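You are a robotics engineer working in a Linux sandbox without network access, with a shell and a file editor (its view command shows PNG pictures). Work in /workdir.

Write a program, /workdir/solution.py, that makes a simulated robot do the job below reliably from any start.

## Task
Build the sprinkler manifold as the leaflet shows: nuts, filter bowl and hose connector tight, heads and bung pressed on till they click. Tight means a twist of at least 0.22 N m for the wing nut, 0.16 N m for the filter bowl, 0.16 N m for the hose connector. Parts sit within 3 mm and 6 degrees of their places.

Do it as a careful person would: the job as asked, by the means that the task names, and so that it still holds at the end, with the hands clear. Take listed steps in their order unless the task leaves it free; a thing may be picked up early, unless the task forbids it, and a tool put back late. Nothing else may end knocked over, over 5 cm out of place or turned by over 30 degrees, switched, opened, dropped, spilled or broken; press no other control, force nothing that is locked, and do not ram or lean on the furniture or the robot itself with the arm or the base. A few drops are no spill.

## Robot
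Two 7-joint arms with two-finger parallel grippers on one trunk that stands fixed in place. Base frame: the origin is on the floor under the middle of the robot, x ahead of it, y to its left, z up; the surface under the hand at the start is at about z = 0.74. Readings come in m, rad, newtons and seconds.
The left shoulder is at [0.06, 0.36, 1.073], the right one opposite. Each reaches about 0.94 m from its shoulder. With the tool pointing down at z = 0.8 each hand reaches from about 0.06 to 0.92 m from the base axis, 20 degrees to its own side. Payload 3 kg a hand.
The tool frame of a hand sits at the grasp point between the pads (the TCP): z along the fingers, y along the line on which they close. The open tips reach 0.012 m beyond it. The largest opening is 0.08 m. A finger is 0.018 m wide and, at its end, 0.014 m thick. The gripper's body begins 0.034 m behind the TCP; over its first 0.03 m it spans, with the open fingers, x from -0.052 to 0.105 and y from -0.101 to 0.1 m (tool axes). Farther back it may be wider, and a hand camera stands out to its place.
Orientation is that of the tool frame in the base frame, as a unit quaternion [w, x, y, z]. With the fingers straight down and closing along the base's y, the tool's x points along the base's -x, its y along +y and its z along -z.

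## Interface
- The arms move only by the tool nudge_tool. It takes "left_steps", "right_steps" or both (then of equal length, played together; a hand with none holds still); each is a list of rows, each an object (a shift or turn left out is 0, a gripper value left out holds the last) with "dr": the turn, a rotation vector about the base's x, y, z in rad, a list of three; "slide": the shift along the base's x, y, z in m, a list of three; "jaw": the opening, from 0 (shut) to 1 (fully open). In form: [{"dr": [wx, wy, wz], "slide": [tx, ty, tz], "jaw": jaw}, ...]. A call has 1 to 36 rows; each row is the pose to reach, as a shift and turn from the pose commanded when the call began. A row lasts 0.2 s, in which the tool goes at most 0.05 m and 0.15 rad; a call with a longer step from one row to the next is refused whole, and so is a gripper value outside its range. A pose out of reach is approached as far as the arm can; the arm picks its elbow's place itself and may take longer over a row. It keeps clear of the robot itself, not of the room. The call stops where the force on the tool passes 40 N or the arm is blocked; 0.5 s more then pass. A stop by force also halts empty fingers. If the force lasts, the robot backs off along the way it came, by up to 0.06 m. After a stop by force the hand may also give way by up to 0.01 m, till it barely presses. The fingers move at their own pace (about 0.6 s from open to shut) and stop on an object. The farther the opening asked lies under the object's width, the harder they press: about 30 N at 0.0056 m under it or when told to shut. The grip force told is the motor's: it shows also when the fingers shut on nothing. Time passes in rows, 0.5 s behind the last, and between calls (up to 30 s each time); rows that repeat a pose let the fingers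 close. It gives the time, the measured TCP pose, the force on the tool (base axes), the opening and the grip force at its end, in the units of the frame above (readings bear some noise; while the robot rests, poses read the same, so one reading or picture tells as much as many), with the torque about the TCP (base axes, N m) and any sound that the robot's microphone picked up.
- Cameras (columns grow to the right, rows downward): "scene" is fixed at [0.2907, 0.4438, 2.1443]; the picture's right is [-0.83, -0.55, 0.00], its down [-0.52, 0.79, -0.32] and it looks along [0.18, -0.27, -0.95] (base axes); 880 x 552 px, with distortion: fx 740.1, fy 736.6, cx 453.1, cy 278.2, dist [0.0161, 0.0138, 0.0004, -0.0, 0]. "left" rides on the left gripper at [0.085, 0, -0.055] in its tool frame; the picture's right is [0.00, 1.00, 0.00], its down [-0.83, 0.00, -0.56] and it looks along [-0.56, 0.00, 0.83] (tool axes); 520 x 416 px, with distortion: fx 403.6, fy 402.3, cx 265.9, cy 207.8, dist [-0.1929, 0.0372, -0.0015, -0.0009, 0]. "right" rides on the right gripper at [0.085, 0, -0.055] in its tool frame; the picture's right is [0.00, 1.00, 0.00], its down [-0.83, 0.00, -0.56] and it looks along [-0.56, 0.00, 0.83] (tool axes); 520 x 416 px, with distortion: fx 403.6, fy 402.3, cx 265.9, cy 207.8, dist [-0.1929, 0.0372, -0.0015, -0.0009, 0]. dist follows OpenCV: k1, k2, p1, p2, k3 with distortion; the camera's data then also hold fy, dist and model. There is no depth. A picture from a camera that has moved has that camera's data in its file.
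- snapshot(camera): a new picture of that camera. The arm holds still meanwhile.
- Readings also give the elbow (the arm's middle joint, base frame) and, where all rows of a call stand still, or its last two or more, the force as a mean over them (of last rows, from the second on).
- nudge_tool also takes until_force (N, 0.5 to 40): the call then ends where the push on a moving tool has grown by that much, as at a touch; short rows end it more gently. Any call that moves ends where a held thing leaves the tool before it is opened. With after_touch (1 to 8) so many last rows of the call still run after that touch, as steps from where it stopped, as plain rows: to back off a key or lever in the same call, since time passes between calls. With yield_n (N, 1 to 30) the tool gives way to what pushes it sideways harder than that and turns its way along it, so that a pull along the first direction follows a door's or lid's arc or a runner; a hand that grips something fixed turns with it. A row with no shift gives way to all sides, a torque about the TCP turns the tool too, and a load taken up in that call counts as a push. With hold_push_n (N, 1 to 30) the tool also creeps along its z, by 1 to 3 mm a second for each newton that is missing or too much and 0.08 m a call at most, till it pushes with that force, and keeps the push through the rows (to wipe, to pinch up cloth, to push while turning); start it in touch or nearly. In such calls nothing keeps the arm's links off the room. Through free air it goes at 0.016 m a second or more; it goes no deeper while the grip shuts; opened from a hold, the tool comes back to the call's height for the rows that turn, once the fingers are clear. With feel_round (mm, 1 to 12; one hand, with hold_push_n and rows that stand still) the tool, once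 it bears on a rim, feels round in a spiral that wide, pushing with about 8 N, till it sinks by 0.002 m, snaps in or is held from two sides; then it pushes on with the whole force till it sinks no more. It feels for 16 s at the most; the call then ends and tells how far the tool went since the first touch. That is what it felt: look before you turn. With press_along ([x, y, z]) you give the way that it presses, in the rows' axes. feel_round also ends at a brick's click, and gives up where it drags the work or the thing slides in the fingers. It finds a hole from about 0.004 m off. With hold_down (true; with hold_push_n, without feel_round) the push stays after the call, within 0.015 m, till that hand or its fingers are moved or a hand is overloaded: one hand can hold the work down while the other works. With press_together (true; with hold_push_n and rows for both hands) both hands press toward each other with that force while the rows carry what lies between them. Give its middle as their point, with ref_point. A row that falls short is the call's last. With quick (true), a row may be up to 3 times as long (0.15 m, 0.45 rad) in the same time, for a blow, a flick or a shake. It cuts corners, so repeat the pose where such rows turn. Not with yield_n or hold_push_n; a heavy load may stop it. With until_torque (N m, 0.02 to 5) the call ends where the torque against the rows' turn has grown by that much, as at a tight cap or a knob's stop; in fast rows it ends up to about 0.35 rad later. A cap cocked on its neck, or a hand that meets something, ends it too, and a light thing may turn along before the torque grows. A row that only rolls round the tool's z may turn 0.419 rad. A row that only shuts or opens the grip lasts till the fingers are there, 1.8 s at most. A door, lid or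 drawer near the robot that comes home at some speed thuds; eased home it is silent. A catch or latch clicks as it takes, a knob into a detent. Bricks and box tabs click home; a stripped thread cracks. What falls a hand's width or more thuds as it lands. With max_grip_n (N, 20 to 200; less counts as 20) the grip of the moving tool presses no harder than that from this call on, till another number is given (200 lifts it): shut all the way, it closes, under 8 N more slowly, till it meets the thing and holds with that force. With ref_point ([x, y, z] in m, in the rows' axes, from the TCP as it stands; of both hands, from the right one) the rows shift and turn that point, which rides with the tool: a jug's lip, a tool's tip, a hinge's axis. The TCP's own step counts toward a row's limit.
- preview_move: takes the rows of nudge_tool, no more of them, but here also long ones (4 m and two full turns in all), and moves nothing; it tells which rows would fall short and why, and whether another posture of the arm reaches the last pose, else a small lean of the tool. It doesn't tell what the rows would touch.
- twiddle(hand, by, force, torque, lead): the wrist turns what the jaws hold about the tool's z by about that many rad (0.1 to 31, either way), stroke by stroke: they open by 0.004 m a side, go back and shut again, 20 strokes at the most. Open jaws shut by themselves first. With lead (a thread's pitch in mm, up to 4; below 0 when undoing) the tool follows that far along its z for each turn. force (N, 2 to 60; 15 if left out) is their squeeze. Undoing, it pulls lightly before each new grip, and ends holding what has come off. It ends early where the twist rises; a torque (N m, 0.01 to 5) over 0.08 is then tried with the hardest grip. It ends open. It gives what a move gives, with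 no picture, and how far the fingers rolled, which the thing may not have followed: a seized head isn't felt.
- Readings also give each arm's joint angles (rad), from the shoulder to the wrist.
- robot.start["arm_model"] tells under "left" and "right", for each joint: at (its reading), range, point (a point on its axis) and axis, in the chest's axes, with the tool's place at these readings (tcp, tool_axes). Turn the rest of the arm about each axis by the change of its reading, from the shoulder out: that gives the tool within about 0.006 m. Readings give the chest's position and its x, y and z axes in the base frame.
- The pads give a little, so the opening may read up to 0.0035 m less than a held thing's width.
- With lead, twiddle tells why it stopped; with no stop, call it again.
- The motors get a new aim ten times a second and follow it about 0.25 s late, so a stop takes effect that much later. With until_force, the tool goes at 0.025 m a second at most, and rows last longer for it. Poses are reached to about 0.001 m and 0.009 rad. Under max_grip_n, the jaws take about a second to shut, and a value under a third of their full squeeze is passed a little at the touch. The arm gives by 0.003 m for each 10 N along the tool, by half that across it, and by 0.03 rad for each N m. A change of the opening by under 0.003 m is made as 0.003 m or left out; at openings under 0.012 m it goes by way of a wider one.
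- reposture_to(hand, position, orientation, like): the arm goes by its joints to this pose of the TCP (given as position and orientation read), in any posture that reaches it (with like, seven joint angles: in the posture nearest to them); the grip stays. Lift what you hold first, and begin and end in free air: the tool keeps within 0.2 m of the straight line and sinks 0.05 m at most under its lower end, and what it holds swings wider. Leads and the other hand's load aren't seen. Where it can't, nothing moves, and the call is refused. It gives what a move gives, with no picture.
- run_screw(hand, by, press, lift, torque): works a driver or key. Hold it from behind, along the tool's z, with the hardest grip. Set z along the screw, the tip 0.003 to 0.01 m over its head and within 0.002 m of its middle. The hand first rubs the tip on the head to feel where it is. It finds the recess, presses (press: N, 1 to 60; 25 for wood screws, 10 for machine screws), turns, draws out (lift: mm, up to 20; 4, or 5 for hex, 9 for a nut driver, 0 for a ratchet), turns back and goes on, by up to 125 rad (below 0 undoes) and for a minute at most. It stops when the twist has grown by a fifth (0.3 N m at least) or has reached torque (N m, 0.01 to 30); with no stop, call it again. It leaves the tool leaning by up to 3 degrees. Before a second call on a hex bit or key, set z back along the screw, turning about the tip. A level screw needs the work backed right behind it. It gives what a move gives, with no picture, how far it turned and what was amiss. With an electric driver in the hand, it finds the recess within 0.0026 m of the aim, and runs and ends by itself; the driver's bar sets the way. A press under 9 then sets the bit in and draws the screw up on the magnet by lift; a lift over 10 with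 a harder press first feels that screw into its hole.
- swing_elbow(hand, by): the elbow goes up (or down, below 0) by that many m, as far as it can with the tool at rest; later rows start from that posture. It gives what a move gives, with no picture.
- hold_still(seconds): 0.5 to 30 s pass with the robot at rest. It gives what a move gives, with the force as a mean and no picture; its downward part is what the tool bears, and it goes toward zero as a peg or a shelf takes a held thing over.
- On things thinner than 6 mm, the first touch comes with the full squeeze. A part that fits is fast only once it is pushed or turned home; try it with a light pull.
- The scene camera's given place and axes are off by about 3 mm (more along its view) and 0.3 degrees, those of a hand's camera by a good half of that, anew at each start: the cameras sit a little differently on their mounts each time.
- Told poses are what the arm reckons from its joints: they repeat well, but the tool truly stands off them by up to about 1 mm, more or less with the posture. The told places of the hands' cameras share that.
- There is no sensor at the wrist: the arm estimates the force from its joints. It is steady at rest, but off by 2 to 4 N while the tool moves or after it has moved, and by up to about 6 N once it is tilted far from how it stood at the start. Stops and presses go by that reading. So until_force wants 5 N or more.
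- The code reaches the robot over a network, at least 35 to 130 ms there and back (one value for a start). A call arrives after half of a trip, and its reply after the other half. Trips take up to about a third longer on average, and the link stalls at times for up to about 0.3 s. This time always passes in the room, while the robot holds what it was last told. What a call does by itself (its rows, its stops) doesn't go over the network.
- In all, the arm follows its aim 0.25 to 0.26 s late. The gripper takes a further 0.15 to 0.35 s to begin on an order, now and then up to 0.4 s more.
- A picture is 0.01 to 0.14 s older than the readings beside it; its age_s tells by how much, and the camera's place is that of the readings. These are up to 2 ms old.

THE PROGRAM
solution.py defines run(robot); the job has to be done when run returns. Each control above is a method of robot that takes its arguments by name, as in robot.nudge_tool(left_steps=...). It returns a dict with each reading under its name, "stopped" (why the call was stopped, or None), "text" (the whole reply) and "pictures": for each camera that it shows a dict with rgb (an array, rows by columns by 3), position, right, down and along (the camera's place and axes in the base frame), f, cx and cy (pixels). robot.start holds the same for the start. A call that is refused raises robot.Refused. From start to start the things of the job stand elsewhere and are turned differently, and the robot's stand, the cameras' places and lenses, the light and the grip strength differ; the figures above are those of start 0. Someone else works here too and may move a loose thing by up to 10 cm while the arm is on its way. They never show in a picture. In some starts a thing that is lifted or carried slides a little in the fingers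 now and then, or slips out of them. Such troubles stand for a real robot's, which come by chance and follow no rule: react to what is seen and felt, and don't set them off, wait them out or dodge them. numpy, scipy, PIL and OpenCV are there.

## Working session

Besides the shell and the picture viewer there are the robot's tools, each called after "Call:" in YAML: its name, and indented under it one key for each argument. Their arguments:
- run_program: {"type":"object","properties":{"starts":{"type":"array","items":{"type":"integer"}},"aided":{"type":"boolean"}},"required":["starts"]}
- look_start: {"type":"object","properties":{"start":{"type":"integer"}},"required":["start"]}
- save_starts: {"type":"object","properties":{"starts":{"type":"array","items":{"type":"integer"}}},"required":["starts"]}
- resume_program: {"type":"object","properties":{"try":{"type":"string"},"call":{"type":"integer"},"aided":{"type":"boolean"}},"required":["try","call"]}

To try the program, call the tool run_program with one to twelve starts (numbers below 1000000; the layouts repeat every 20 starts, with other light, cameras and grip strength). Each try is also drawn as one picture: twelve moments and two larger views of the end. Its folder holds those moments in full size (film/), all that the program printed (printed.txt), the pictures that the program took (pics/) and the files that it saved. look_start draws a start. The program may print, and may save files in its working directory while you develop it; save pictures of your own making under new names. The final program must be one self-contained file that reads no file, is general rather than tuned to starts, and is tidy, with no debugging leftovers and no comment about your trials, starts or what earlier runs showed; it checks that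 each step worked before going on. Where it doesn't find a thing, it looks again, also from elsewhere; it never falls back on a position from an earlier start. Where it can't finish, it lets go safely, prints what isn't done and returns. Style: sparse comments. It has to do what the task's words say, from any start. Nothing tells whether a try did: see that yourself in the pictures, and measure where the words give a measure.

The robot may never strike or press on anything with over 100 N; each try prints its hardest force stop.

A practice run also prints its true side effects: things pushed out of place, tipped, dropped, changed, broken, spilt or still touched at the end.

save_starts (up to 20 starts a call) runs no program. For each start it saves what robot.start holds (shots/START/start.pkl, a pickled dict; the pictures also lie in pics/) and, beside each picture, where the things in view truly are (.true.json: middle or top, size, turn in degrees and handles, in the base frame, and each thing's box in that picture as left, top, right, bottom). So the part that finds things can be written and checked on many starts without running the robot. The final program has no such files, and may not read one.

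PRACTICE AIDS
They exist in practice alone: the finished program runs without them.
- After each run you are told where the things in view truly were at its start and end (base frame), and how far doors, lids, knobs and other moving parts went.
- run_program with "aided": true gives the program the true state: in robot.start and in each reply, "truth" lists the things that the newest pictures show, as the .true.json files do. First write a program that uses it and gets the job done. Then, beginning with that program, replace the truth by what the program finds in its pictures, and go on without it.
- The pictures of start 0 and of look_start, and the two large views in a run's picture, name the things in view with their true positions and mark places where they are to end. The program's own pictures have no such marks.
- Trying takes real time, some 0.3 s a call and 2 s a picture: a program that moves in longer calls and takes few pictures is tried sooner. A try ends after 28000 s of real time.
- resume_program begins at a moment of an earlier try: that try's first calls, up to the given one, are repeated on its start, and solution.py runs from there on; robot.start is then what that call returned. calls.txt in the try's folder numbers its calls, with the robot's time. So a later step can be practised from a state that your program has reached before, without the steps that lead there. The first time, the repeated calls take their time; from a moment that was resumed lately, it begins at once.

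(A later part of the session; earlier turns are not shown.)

Call:
resume_program:
  try: "024_start3"
  call: 500
  aided: true

```text
start 3: the program ran to its end; ended at 959 s after 132 calls; force stops 0; side effects: none; picture: runs/025_start3/film.png
truly, at the start (base frame, m): manifold pipe middle [0.5, 0.001, 0.775], turned -95.0 degrees; rubber grommet middle [0.45, -0.403, 0.763], turned -4.0 degrees; long riser middle [0.655, -0.308, 0.818], turned -95.0 degrees; rubber grommet middle [0.427, -0.283, 0.763], turned -141.0 degrees; short riser middle [0.609, -0.33, 0.792], turned -18.0 degrees; rubber grommet middle [0.519, -0.45, 0.763], turned -9.0 degrees; medium riser middle [0.661, -0.249, 0.808], turned -95.0 degrees; filter screen middle [0.604, 0.317, 0.779], turned 92.0 degrees; wing nut middle [0.568, 0.244, 0.759], turned -169.0 degrees; wing nut middle [0.484, 0.299, 0.759], turned 69.0 degrees; red sprinkler head middle [0.595, -0.376, 0.765], turned 173.0 degrees; green sprinkler head middle [0.423, -0.357, 0.765], turned -102.0 degrees; blue sprinkler head middle [0.701, -0.443, 0.765], turned -123.0 degrees; filter bowl middle [0.698, 0.404, 0.773], turned -138.0 degrees; hose connector middle [0.527, 0.364, 0.768], turned 47.0 degrees; flushing bung middle [0.538, 0.202, 0.765], turned -119.0 degrees
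truly, at the end (base frame, m): manifold pipe middle [0.633, -0.01, 0.8], turned -96.0 degrees; rubber grommet middle [0.638, -0.099, 0.821], turned 51.0 degrees; long riser middle [0.655, -0.308, 0.818], turned -95.0 degrees; rubber grommet middle [0.427, -0.283, 0.763], turned -141.0 degrees; short riser middle [0.609, -0.33, 0.792], turned -18.0 degrees; rubber grommet middle [0.519, -0.45, 0.763], turned -9.0 degrees; medium riser middle [0.638, -0.099, 0.864], turned -131.0 degrees; wing nut middle [0.568, 0.244, 0.759], turned -169.0 degrees; wing nut middle [0.614, 0.039, 0.792], turned -18.0 degrees; red sprinkler head middle [0.595, -0.376, 0.765], turned 173.0 degrees; green sprinkler head middle [0.423, -0.357, 0.765], turned -102.0 degrees; blue sprinkler head middle [0.638, -0.099, 0.918], turned -124.0 degrees; filter bowl middle [0.654, 0.07, 0.845], turned 122.0 degrees; hose connector middle [0.659, 0.127, 0.833], turned -142.0 degrees; flushing bung middle [0.632, -0.149, 0.822], turned -118.0 degrees; mounting slab middle [0.645, -0.011, 0.775], turned -96.0 degrees
 stroke -56.21 [ 0.15  0.15 38.  ] [ 2.7  -0.4  -1.3  -0.15] [0.66, 0.127, 0.838] 108.0 None
 stroke -56.31 [-0.25  0.45 37.9 ] [0.   1.7  0.   0.06] [0.659, 0.127, 0.838] -11.0 None
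 stroke -56.05 [-0.55  0.65 37.6 ] [ 0.1   0.5  -3.5  -0.04] [0.659, 0.127, 0.837] -131.0 None
 stroke -56.56 [-0.05 -0.05 38.1 ] [ 3.2  -2.    0.   -0.08] [0.659, 0.127, 0.836] 108.0 None
 stroke -56.46 [ 0.05 -0.25 37.7 ] [ 3.   -1.7   1.1  -0.04] [0.659, 0.127, 0.836] -11.0 None
 stroke -56.31 [-0.05  0.35 37.8 ] [ 0.2   0.6  -2.1   0.06] [0.659, 0.127, 0.835] -131.0 None
 stroke -56.46 [-0.05  0.05 37.8 ] [-0.7  -1.2   0.   -0.04] [0.659, 0.127, 0.835] 108.0 None
 stroke -56.31 [-0.15  0.05 38.  ] [ 0.8   2.   -0.1  -0.01] [0.659, 0.127, 0.834] -12.0 None
 stroke -55.95 [-0.15 -0.05 37.9 ] [ 3.3   0.1  -0.1  -0.13] [0.659, 0.127, 0.833] -131.0 None
 stroke -55.79 [-0.25  0.25 38.2 ] [ 0.1  -0.2  -0.6  -0.12] [0.659, 0.127, 0.833] -142.0 None
 stroke 17.36 [-0.05 -0.05 38.5 ] [ 0.2 -0.6 -1.3 -0.1] [0.659, 0.127, 0.833] -142.0 stopped in row 8 (left hand): 
[[  15.51   10.33    5.16    0.11   -4.7    -9.64  -14.48  -19.58  -24.82  -29.66  -34.69  -39.62  -44.52  -49.8   -55.03  -59.75]
 [-142.   -142.   -142.   -142.   -142.   -142.   -142.   -142.   -142.   -142.   -142.   -142.   -142.   -142.   -142.   -142.  ]
 [   0.19    0.3     0.18    0.05    0.2     0.32    0.32    0.07    0.15    0.01    0.19    0.21    0.27    0.31    0.22    0.14]
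 [  14.4    14.9    14.9    14.4    14.6    14.6    14.6    14.9    14.9    14.6    14.6    14.6    14.4    14.9    14.9    14.6 ]
 [ 809.    809.    809.    809.    809.    809.    809.    809.    809.    809.    809.    809.    809.    809.    809.    809.  ]]
dn t 942.2 p [659.4 127.1  84.7] y/p -70.05 0.13 o 39.6 F [-0.8  0.8 -1. ] T [-0.05 -0.31  0.08] 
[[ -73.58  -78.97  -84.    -89.35  -94.62  -98.76 -103.65 -108.8  -114.24]
 [-142.   -142.   -142.   -142.   -142.   -142.   -142.   -142.   -142.  ]
 [   0.82    0.77    0.57    0.4     0.38    0.8     0.98    0.82    0.6 ]
 [  30.2    30.7    30.7    30.2    30.     30.     30.2    30.7    30.7 ]
 [ 809.    809.    809.    809.    809.    809.    809.    809.    809.  ]]
```

```bash
cd /workdir && ls && wc -l src/*.py *.py
```

```text
build.sh
c1.py
cal.pkl
dev.py
e1.py
e2.py
e3.py
lib0.py
mont.py
pics
py
runs
shots
show.py
solution.py
src
start0
t1.py
t2.py
v
vis.py
x0.py
x1.py
x2.py
   84 src/a_base.py
  136 src/b_shapes.py
  159 src/c_sight.py
   53 src/d_room.py
   97 src/e_arm.py
   55 c1.py
   37 dev.py
   28 e1.py
   24 e2.py
   32 e3.py
   36 lib0.py
   11 mont.py
    8 show.py
  671 solution.py
   14 t1.py
   68 t2.py
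   22 vis.py
  131 x0.py
   37 x1.py
   11 x2.py
 1714 total
```

```bash
cd /workdir && cat src/a_base.py src/b_shapes.py
```

```text
"""Builds the sprinkler manifold in the order of its leaflet."""
import cv2
import numpy as np
from scipy.ndimage import gaussian_filter1d
from scipy.spatial import ConvexHull
from scipy.spatial.transform import Rotation

MM = 0.001
UP = np.array([0.0, 0.0, 1.0])
MAT_Z = 0.752
TABLE_Z = 0.740
CAMERA_AT = np.array([0.085, 0.0, -0.055])
CAMERA_ALONG = np.array([-0.56, 0.0, 0.83])


class Trouble(Exception):
    """A step did not work out."""


def turn(vector):
    return Rotation.from_rotvec(vector).as_matrix()


def rotvec(matrix):
    return Rotation.from_matrix(matrix).as_rotvec()


def unit(v):
    return v / np.maximum(np.linalg.norm(v, axis=-1, keepdims=True), 1e-12)


def norm(v):
    return np.linalg.norm(v, axis=-1)


def wrap(degrees, period=360.0):
    return (degrees + period / 2) % period - period / 2


def heading(v):
    return np.degrees(np.arctan2(v[..., 1], v[..., 0]))


def level(yaw):
    return np.array([np.cos(np.radians(yaw)), np.sin(np.radians(yaw)), 0.0])


def about_z(yaw):
    return turn(UP * np.radians(yaw))


def tool_axes(yaw, pitch):
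    """Fingers down; a positive pitch points them along the yaw and lowers the camera."""
    yaw, pitch = np.broadcast_arrays(np.radians(yaw), np.radians(pitch))
    cy, sy, cp, sp = np.cos(yaw), np.sin(yaw), np.cos(pitch), np.sin(pitch)
    rows = [[-cy * cp, -sy, cy * sp], [-sy * cp, cy, sy * sp], [-sp, 0 * sp, -cp]]
    return np.moveaxis(np.array(rows), (0, 1), (-2, -1))


class Pose:
    def __init__(self, p=(0.0, 0.0, 0.0), R=np.eye(3)):
        self.p, self.R = np.array(p, float), np.array(R, float)

    def __call__(self, points):
        return np.asarray(points, float) @ self.R.T + self.p

    def __mul__(self, other):
        return Pose(self(other.p), self.R @ other.R)

    def inverse(self):
        return Pose(-self.p @ self.R, self.R.T)

    def shifted(self, by):
        return Pose(self.p + by, self.R)

    @property
    def axis(self):
        return self.R[:, 2]

    @property
    def yaw(self):
        return heading(self.R[:, 0])


# ---------------------------------------------------------------- shapes (drawn in mm)

def ring(radius, z, x=0.0, y=0.0, count=32):
    a = (np.arange(count) + 0.5) * 2 * np.pi / count
    return np.column_stack([x + radius * np.cos(a), y + radius * np.sin(a), np.full(count, float(z))])


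def drum(radius, bottom, top, *more, x=0.0):
    return np.vstack([ring(r, z, x) for r, z in ((radius, bottom), (radius, top), *more)])


def barrel(radius, left, right, height):
    return drum(radius, left, right)[:, [2, 1, 0]] + [0, 0, height]


def brick(xs, ys, zs):
    return np.array([(x, y, z) for x in xs for y in ys for z in zs], float)


def along(a, b, step):
    count = int(np.ceil(norm(b - a) / step))
    return a + np.outer((np.arange(count) + 0.5) / count, b - a)


class Shape:
    """A union of convex pieces; marks are level circles drawn on them, such as bores."""

    def __init__(self, *pieces, marks=(), step=1.5 * MM):
        self.pieces = [np.array(piece, float) * MM for piece in pieces]
        hulls = [ConvexHull(piece) for piece in self.pieces]
        self.planes = [np.unique(hull.equations.round(7), axis=0) for hull in hulls]
        edges, skin = [], []
        for hull in hulls:
            normals = hull.equations[:, :3]
            for i, (corners, others) in enumerate(zip(hull.simplices, hull.neighbors)):
                for k, j in enumerate(others):
                    if j > i and normals[i] @ normals[j] < 0.9999:
                        a, b = hull.points[np.delete(corners, k)]
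                        edges += [(p, unit(b - a), normals[i], normals[j]) for p in along(a, b, step)]
                a, b, c = hull.points[corners]
                count = int(max(norm(b - a), norm(c - a), norm(c - b)) / (3 * step)) + 1
                skin += [a + ((b - a) * m + (c - a) * n) / count
                         for m in range(count + 1) for n in range(count + 1 - m)]
        for mark, facing in marks:
            for a, b in zip(mark * MM, np.roll(mark, 1, 0) * MM):
                edges.append(((a + b) / 2, unit(b - a), facing * UP, facing * UP))
        edges, skin = np.array(edges), np.array(skin)
        self.edges = edges[self.depth(edges[:, 0]) > -0.3 * MM]
        cosine = (self.edges[:, 2] * self.edges[:, 3]).sum(1)
        self.crease = (cosine < 0.75) | (cosine > 0.99995)
        self.corners = np.vstack(self.pieces)
        self.skin = np.vstack([points[np.unique((points / cell).round(), axis=0, return_index=True)[1]]
                               for points, cell in ((skin, 3 * step), (self.corners, 2 * MM))])
        self.middle = (self.corners.min(0) + self.corners.max(0)) / 2
        self.radius = norm(self.corners - self.middle).max()
        self.height = self.corners[:, 2].max()

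    def depth(self, points):
        """About the distance from the surface, negative inside."""
        return np.min([(points @ e[:, :3].T + e[:, 3]).max(-1) for e in self.planes], 0)

    def outline(self, eye):
        """Points and directions of the edges that face the eye."""
        view = eye - self.edges[:, 0]
        first, second = ((view * self.edges[:, k]).sum(1) > 0 for k in (2, 3))
        return self.edges[(first != second) | (self.crease & first), :2].transpose(1, 0, 2)

    def hides(self, points, eye, margin):
        hidden = np.zeros(len(points), bool)
        way = eye - points
        near = norm(np.cross(self.middle - points, unit(way))) < self.radius + abs(margin)
        if near.any():
            for e in self.planes:
                gap, slope = points[near] @ e[:, :3].T + e[:, 3] - margin, way[near] @ e[:, :3].T
                cross = -gap / np.where(np.abs(slope) < 1e-9, 1e-9, slope)
                enter = np.where(slope < -1e-9, cross, 0).max(1).clip(0)
                hidden[near] |= enter < np.where(slope < -1e-9, 1, cross).min(1).clip(None, 1)
        return hidden


def riser_shape(length):
    return Shape(drum(5.75, 0, 19), drum(12, 18, 26), drum(6.75, 25, length - 9), drum(4.4, length - 10, length))


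PORTS = dict(connector=-138.0, filter=-80.0, long=-20.0, short=35.0, medium=90.0, bung=140.0)
PORT_TOP, SLAB_TOP, STUD_TOP = 46.0, 25.0, 47.0
STUD_X, STUD_Y, LUG_Y, LUG_TOP = 46.0, -35.7, -36.0, 6.0
WING = np.array([(6, 3.0), (12.3, 4.8), (17.2, 12.8), (16.2, 19.2), (10.5, 19.2), (6, 9.2)])

SLAB = Shape(brick((-169.7, 169.7), (-54.7, 54.7), (0, SLAB_TOP - 1.4)),
             *(drum(2.5, SLAB_TOP - 2, STUD_TOP) + [x, STUD_Y, 0] for x in (-STUD_X, STUD_X)))
PIPE = Shape(barrel(12.5, -150, 150, 16),
             *(barrel(15.5, x - 17.5, x + 17.5, 16) for x in PORTS.values()),
             *(drum(14.5, 15, PORT_TOP, x=x) for name, x in PORTS.items() if name != "filter"),
             drum(23, 31, 35.6, x=PORTS["filter"]), drum(16.6, 25, PORT_TOP, x=PORTS["filter"]),
             *(brick((x - 12, x + 12), (-48, 0), (0, LUG_TOP)) for x in (-STUD_X, STUD_X)),
             marks=[(ring(12.3 if name == "filter" else 10.3, PORT_TOP, x), 1) for name, x in PORTS.items()]
             + [(ring(3.6, LUG_TOP, x, LUG_Y, 16), 1) for x in (-STUD_X, STUD_X)])
BLOCK = Shape(brick((-85, 85), (-25, 25), (0, 24)))
LEAFLET = Shape([(x, y, z) for x in (-212, 212) for y, z in ((168, 0), (318, 272), (330, 0))], step=5 * MM)
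NUT = Shape(drum(7.3, 0, 9.5), *([(s * x, y, z) for x, z in WING for y in (-1.8, 1.8)] for s in (-1, 1)), step=MM)
SCREEN = Shape(drum(11.8, 0, 53, (10.8, 54)))
BOWL = Shape(drum(21, 0, 61, (17, 64)), marks=[(ring(17.3, 0), -1)])
CONNECTOR = Shape(drum(10, 0, 14), drum(16, 13, 26), drum(8, 25, 44, (6.5, 48)))
BUNG = Shape(drum(10, 0, 14), drum(14.5, 13, 24.5, (13, 26)))
GROMMET = Shape(drum(10, 0, 14), drum(14.5, 13, 23), marks=[(ring(6.2, 23), 1), (ring(6.2, 0), -1)])
HEAD = Shape(drum(8.5, 0, 14), drum(13, 13, 22, (4, 26)), marks=[(ring(4.6, 0), -1)])
FINGER = Shape(brick((-9, 9), (0, 14.5), (-6, 12)),
               np.vstack([brick((-9, 9), (6, 14.5), (6,)), brick((-10.5, 10.5), (11, 25.5), (-22, -34))]))
HAND = Shape(np.vstack([brick((-21, 21), (-102, 102), (-34,)), brick((-32, 32), (-102, 102), (-95,))]),
             brick((-53, -28), (-18, 18), (-46, -82)),
             (brick((-13, 13), (-13, 13), (-13, 13)) @ turn([0, -0.594, 0]).T + [92, 0, -65]),
             np.vstack([brick((22, 32), (-6, 6), (-88,)), brick((85, 95), (-6, 6), (-60,)), brick((85,), (0,), (-75,))]),
             drum(46, -95, -160), step=2 * MM)
MAT = Shape(brick((-450, 450), (-206, 370), (-12, 0)), step=8 * MM)
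TABLE = Shape(brick((-900, 900), (-222, 600), (-40, -12)), step=50 * MM)


class Thing:
    def __init__(self, name, shape, colour=None, pose=None):
        self.name, self.shape, self.colour, self.pose = name, shape, colour, pose
        self.fitted = False

    @property
    def centre(self):
        return self.pose(self.shape.middle)

    def at(self, pose):
        return Thing(self.name, self.shape, self.colour, pose)


def fingers(tool, opening):
    return [Thing("finger", FINGER, None, tool * Pose([0, side * opening / 2, 0], about_z(90 - 90 * side)))
            for side in (1, -1)]
```

```bash
cd /workdir && cat src/c_sight.py src/d_room.py src/e_arm.py
```

```text
# ---------------------------------------------------------------- pictures and model fits

def twisted(pose, twist, pivot):
    R = turn(twist[3:])
    return Pose(R @ (pose.p - pivot) + pivot + twist[:3], R @ pose.R)


def freedom(slide=(0, 0, 0), spin=(0, 0, 0), axes=np.eye(3)):
    """Rows of twists, each as large as its motion is uncertain (mm and degrees)."""
    rows = np.kron(np.eye(2), axes.T) * np.r_[np.array(slide) * MM, np.radians(spin)][:, None]
    return rows[norm(rows) > 0]


class Shot:
    def __init__(self, picture, mount=Pose(), blinds=()):
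        axes = np.column_stack([picture[key] for key in ("right", "down", "along")])
        self.told = Pose(picture["position"], Rotation.from_matrix(axes).as_matrix())
        self.pose = self.told * mount
        self.K = np.array([[picture["f"], 0, picture["cx"]], [0, picture["fy"], picture["cy"]], [0, 0, 1]])
        self.dist = np.array(picture["dist"], float)
        self.rgb = np.ascontiguousarray(picture["rgb"])
        self.size = self.rgb.shape[1::-1]
        self.blinds = list(blinds)
        soft = cv2.GaussianBlur(np.sqrt(self.rgb.astype(np.float32) + 4), (0, 0), 0.7)
        self.slopes = [cv2.Scharr(soft, -1, dx, 1 - dx) / 32 for dx in (1, 0)]

    def project(self, points):
        local = self.pose.inverse()(points)
        xy = local[..., :2] / np.maximum(local[..., 2:], 0.005)
        xy = xy / np.maximum(1, norm(xy)[..., None] / 1.3)
        x, y = xy[..., 0], xy[..., 1]
        k1, k2, p1, p2, k3 = self.dist
        r = x * x + y * y
        gain = 1 + r * (k1 + r * (k2 + r * k3))
        bent = [x * gain + 2 * p1 * x * y + p2 * (r + 2 * x * x), y * gain + p1 * (r + 2 * y * y) + 2 * p2 * x * y]
        return np.stack(bent, -1) * np.diag(self.K)[:2] + self.K[:2, 2]

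    def rays(self, pixels):
        xy = cv2.undistortPoints(np.array(pixels, float).reshape(-1, 1, 2), self.K, self.dist)[:, 0]
        return (np.c_[xy, np.ones(len(xy))] @ self.pose.R.T).reshape(np.shape(pixels)[:-1] + (3,))

    def ground(self, pixels, z):
        rays = self.rays(pixels)
        return self.pose.p + rays * (z - self.pose.p[2]) / np.minimum(rays[..., 2:], -0.01)

    def inside(self, pixels, border=2):
        return ((pixels >= border) & (pixels < np.array(self.size) - 1 - border)).all(-1)

    def covered(self, points, things, margin):
        hidden = np.zeros(len(points), bool)
        for thing in things:
            back = thing.pose.inverse()
            hidden |= thing.shape.hides(back(points), back(self.pose.p), margin)
        return hidden

    def draw(self, things, grow=0):
        mask = np.zeros(self.size[::-1], np.uint8)
        for thing in things:
            for piece in thing.shape.pieces:
                hull = cv2.convexHull((16 * self.project(thing.pose(piece))).round().astype(np.int32))
                cv2.fillConvexPoly(mask, hull, 1, shift=4)
        return (cv2.dilate(mask, np.ones((2 * grow + 1,) * 2, np.uint8)) if grow else mask) > 0

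    def contour(self, thing, others):
        """Visible edge points of a thing: in space, in the picture, and their normals there."""
        points, ways = thing.shape.outline(thing.pose.inverse()(self.pose.p))
        points, ways = thing.pose(points), ways @ thing.pose.R.T
        keep = self.inside(self.project(points), 3)
        points, ways = points[keep], ways[keep]
        keep = ~(self.covered(points, [thing, *others], -0.3 * MM) | self.covered(points, self.blinds, MM))
        points, ways = points[keep], ways[keep]
        pixels = self.project(points)
        return points, pixels, unit(self.project(points + ways * 1e-4) - pixels)[:, ::-1] * [1, -1]

    def edginess(self, pixels, normals, offsets):
        spots = (pixels[:, None] + normals[:, None] * offsets[:, None]).astype(np.float32)
        gx, gy = (cv2.remap(g, spots, None, cv2.INTER_CUBIC, borderMode=cv2.BORDER_CONSTANT) for g in self.slopes)
        nx, ny = normals[:, 0, None, None], normals[:, 1, None, None]
        across = norm(gx * nx + gy * ny)
        strength = across - 0.6 * norm(gx * ny - gy * nx) - 0.5 * gaussian_filter1d(across, 7, axis=1)
        return np.maximum(strength, 0)

    def shifts(self, points, normals, twists, pivot):
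        """How far each twist moves each point along its normal, in pixels."""
        moves = twists[:, None, :3] + np.cross(twists[:, None, 3:], points - pivot)
        return (((self.project(points + moves * 0.01) - self.project(points)) * normals).sum(-1) / 0.01).T


def align(strength, offsets, J, before, noise=2.0):
    """The step that brings contour points onto edges, and how well they then lie there."""
    step = np.zeros(J.shape[1])
    peak = strength / (strength.max(1, keepdims=True) + 0.12)
    if offsets[-1] > 3:
        grid = np.linspace(-1, 1, 31)
        span = np.minimum(offsets[-1] / np.maximum(np.abs(J[:, :2]).max(0), 1e-6), 4)
        trials = np.stack(np.meshgrid(grid, grid), -1).reshape(-1, 2) * span
        cells = ((trials @ J[:, :2].T - offsets[0]) * 2).round().astype(int).clip(0, len(offsets) - 1)
        votes = gaussian_filter1d(peak, 2, axis=1)[np.arange(len(J)), cells].mean(1)
        step[:2] = trials[np.argmax(votes - 0.002 * ((trials + before[:2]) ** 2).sum(1))]
    for width in (2.0, 1.6, 1.3, 1.1, 1.0, 0.9, 0.8, 0.8, 0.8, 0.8):
        weights = peak ** 2 * np.exp(-0.5 * ((offsets - (J @ step)[:, None]) / width) ** 2)
        total = weights.sum(1) + 1e-9
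        trust = total / (total + 0.5) / noise ** 2
        step = np.linalg.solve((J.T * trust) @ J + np.eye(len(step)), (J.T * trust) @ (weights @ offsets / total) - before)
    cells = ((J @ step - offsets[0]) * 2).round().astype(int).clip(0, len(offsets) - 1)
    found = strength[np.arange(len(J)), cells]
    return step, found / (found + 0.1)


def fit(thing, shots, twists, others=(), reach=(8, 3, 3)):
    """Moves a thing within its freedom till its edges lie on those seen; returns pose and score."""
    pivot, total, score = thing.centre, np.zeros(len(twists)), 0.0
    pose = thing.pose
    for pixels_off in reach:
        offsets = np.arange(-pixels_off, pixels_off + 0.1, 0.5)
        strengths, Js = [], []
        for shot in shots:
            points, pixels, normals = shot.contour(thing.at(pose), others)
            if len(points):
                strengths.append(shot.edginess(pixels, normals, offsets))
                Js.append(shot.shifts(points, normals, twists, pivot))
        if sum(map(len, Js)) < 12:
            return thing.pose, 0.0
        step, found = align(np.vstack(strengths), offsets, np.vstack(Js), total)
        total, score = total + step, found.mean()
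        pose = twisted(thing.pose, total @ twists, pivot)
    return pose, score


def calibrate(shots, things, others, mount):
    """Finds how a hand camera sits from pictures taken with the wrist turned; also moves the things."""
    lens = freedom((1.7, 1.7, 2.2), (0.17, 0.17, 0.17))
    loose = freedom((5, 5, 0), (0, 0, 2))
    starts, pivots = [t.pose for t in things], [t.centre for t in things]
    total, scores = np.zeros(6 + 3 * len(things)), []
    total[:6] = np.r_[mount.p, rotvec(mount.R)] / np.diag(lens)
    for pixels_off in (7, 5, 3, 3, 3):
        offsets = np.arange(-pixels_off, pixels_off + 0.1, 0.5)
        strengths, Js = [], []
        for shot in shots:
            for k, thing in enumerate(things):
                points, pixels, normals = shot.contour(thing, [t for t in [*things, *others] if t is not thing])
                if len(points):
                    J = np.zeros((len(points), len(total)))
                    J[:, :6] = -shot.shifts(points, normals, lens @ np.kron(np.eye(2), shot.told.R.T), shot.told.p)
                    J[:, 6 + 3 * k:9 + 3 * k] = shot.shifts(points, normals, loose, pivots[k])
                    strengths.append(shot.edginess(pixels, normals, offsets))
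                    Js.append(J)
        step, found = align(np.vstack(strengths), offsets, np.vstack(Js), total)
        scores = [part.mean() for part in np.split(found, np.cumsum([len(J) for J in Js])[:-1])]
        total = total + step
        mount = twisted(Pose(), total[:6] @ lens, np.zeros(3))
        for shot in shots:
            shot.pose = shot.told * mount
        for k, thing in enumerate(things):
            thing.pose = twisted(starts[k], total[6 + 3 * k:9 + 3 * k] @ loose, pivots[k])
    return mount, min(scores)




# ---------------------------------------------------------------- room for the hand

class Relief:
    """Heights of things round a place, widened by each of some margins."""

    def __init__(self, things, centre, half=0.24, cell=MM, margins=(1, 2, 3, 5, 8)):
        self.origin, self.cell = np.array(centre[:2]) - half, cell
        count = int(2 * half / cell)
        top = np.zeros((count, count), np.float32)
        for thing in things:
            for piece, planes in zip(thing.shape.pieces, thing.shape.planes):
                cells = (thing.pose(piece)[:, :2] - self.origin) / cell
                (i, j), (k, m) = np.clip([cells.min(0) - 1, cells.max(0) + 2], 0, count).astype(int)
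                xy = np.stack(np.mgrid[i:k, j:m], -1) * cell + self.origin
                normals = planes[:, :3] @ thing.pose.R.T
                side = xy @ normals[:, :2].T + planes[:, 3] - normals @ thing.pose.p - norm(normals[:, :2]) * cell / 2
                rise = np.where(np.abs(normals[:, 2]) < 1e-6, 1e-6, normals[:, 2])
                upper, lower = (-side / rise)[..., rise > 0].min(-1), (-side / rise)[..., rise < 0].max(-1)
                top[i:k, j:m] = np.maximum(top[i:k, j:m], np.where(upper >= lower, upper, 0))
        self.tops = {}
        for margin in margins:
            width = 2 * round(margin * MM / cell) + 1
            self.tops[margin] = cv2.dilate(top, cv2.getStructuringElement(cv2.MORPH_ELLIPSE, (width, width)))

    def gaps(self, points, margin):
        cells = ((points[..., :2] - self.origin) / self.cell + 0.5).astype(int).clip(0, len(self.tops[margin]) - 1)
        return points[..., 2] - self.tops[margin][cells[..., 0], cells[..., 1]]

    def room(self, points, rise):
        """For each cloud of points the widest margin it keeps sideways; rise is the share kept below."""
        room, left = np.zeros(len(points)), np.arange(len(points))
        for margin in self.tops:
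            left = left[self.gaps(points[left], margin).min(1) > (0.6 + rise * margin) * MM]
            room[left] = margin
        return room


def placed(points, p, R):
    return (points.astype(np.float32) @ R.transpose(0, 2, 1).astype(np.float32)) + p[:, None].astype(np.float32)


def finger_skin(opening):
    return np.vstack([finger.pose(FINGER.skin) for finger in fingers(Pose(), opening)])


def pad_point(pitch, rise):
    """The middle of a pad at a height over its lowest corner, in the tool frame."""
    sin, cos = np.sin(np.radians(abs(pitch))) + 1e-6, np.cos(np.radians(pitch))
    rise = min(rise / MM, 9 * (sin + cos))
    inset = (min(18, rise / sin) + max(0, (rise - 18 * cos) / sin)) / 2
    return np.array([np.copysign(9 - inset, pitch) if inset < 9 else 0, 0, 12 - (rise - inset * sin) / cos]) * MM
# ---------------------------------------------------------------- arms

class Arm:
    def __init__(self, robot, side):
        self.robot, self.side = robot, side
        self.sign = 1 if side == "left" else -1
        model = robot.start["arm_model"][side]
        chest = Pose(robot.start["chest position"], np.array(robot.start["chest axes"]).T)
        self.q0, self.limits = np.array(model["at"]), np.array(model["range"])
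        self.points, self.axes = chest(model["point"]), unit(np.array(model["axis"]) @ chest.R.T)
        self.home = chest * Pose(model["tcp"], np.array(model["tool_axes"]).T)
        self.shoulder = self.points[0]
        self.mount = Pose()
        self.held = None
        self.free = True
        self.read(robot.start)
        self.aim, self.doubt = self.pose, 1.0

    def read(self, reply):
        w, x, y, z = reply[self.side + "_orientation"]
        self.pose = Pose(reply[self.side + "_position"], Rotation.from_quat([x, y, z, w]).as_matrix())
        self.opening = reply[self.side + "_opening"]
        self.force = np.array(reply[self.side + "_force"])
        self.torque = np.array(reply[self.side + "_ft_torque"])
        self.joints = np.array(reply[self.side + "_joint angles"])
        rough = self.bearing(self.pose([0, 0, -0.2])) + np.degrees(self.joints[6]) * np.sign(self.axes[6, 2])
        self.yaw = rough + wrap(heading(self.pose.R[:, 1]) - 90 - rough)
        self.pitch = np.degrees(np.arctan2(-self.pose.R[2, 0], -self.pose.R[2, 2]))
        self.reply = reply
        return reply

    def bearing(self, p):
        return heading(np.asarray(p) - self.shoulder)

    def forward(self, q):
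        n = len(q)
        R, t = np.tile(np.eye(3), (n, 1, 1)), np.zeros((n, 3))
        points, axes = np.zeros((n, 7, 3)), np.zeros((n, 7, 3))
        for j in range(7):
            points[:, j], axes[:, j] = R @ self.points[j] + t, R @ self.axes[j]
            R = R @ turn(np.outer(q[:, j] - self.q0[j], self.axes[j]))
            t = points[:, j] - R @ self.points[j]
        return R @ self.home.p + t, R @ self.home.R, points, axes

    def postures(self, p, yaw, pitch):
        """Elbow-up joint angles for many tool poses, and whether each is usable."""
        yaw, pitch = np.broadcast_arrays(np.atleast_1d(yaw), np.atleast_1d(pitch))
        p, goal = np.broadcast_to(p, (len(yaw), 3)), tool_axes(yaw, pitch)
        swing = self.bearing(p - 0.2 * goal[:, :, 2])
        q = np.tile([0.0, 0.5, 0.0, 1.7, 0.0, 0.9, 0.0], (len(yaw), 1))
        q[:, 0] = np.radians(swing) * self.axes[0, 2]
        q[:, 6] = np.radians(yaw - swing) * np.sign(self.axes[6, 2])
        stiff = np.array([1, 1, 0.15, 1, 1, 1, 1])
        for _ in range(25):
            tcp, R, points, axes = self.forward(q)
            error = np.hstack([p - tcp, 0.2 * rotvec(goal @ R.transpose(0, 2, 1))])
            J = np.concatenate([np.cross(axes, tcp[:, None] - points), 0.2 * axes], 2) * stiff[:, None]
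            step = J @ np.linalg.solve(J.transpose(0, 2, 1) @ J + 2e-4 * np.eye(6), error[..., None])
            step = step[..., 0] * stiff
            q += step / np.maximum(1, np.abs(step).max(1, keepdims=True) / 0.4)
            q[:, 3] = np.maximum(q[:, 3], 0.55)
        margin = np.minimum(q - self.limits[:, 0], self.limits[:, 1] - q).min(1)
        return q, (norm(error) < 0.001) & (margin > 0.12) & (q[:, 3] > 0.7), points

    def send(self, poses, jaw=None, **options):
        """Rows count from the commanded pose, which is tracked here and corrected by the readings."""
        rows = [{"slide": (pose.p - self.aim.p).tolist(), "dr": rotvec(pose.R @ self.aim.R.T).tolist()} for pose in poses]
        if jaw is not None:
            rows[0]["jaw"] = float(np.clip(jaw / 0.08, 0, 1))
        reply = self.read(self.robot.nudge_tool(**{self.side + "_steps": rows}, **options))
        goal = poses[-1]
        self.short = norm(self.pose.p - goal.p) > 0.012 or norm(rotvec(self.pose.R @ goal.R.T)) > 0.06
        if reply["stopped"] or self.short or "hold_push_n" in options or "yield_n" in options:
            self.aim, self.doubt = self.pose, 1.0
        else:
            share = self.doubt / (self.doubt + 1) if self.free else 0
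            self.doubt = self.doubt * (1 - share) + 0.03
            self.aim = Pose(goal.p + share * (self.pose.p - goal.p), turn(share * rotvec(self.pose.R @ goal.R.T)) @ goal.R)
        return reply

    def follow(self, stations, jaw=None, step=0.04, **options):
        """Goes through (position, yaw, pitch) stations; returns whether nothing stopped it."""
        path, last = [], np.array([*self.pose.p, self.yaw, self.pitch])
        for p, yaw, pitch in stations:
            now = np.array([*p, yaw, pitch])
            way = now - last
            count = int(np.ceil(max(norm(way[:3]) / step, np.hypot(*way[3:]) / 7.2, 1e-6)))
            path += [last + way * k / count for k in range(1, count + 1)]
            last = now
        for first in range(0, len(path), 36):
            part = path[first:first + 36]
            reply = self.send([Pose(s[:3], tool_axes(*s[3:])) for s in part], jaw, **options)
            if reply["stopped"] or self.short:
                return False
        return True
```

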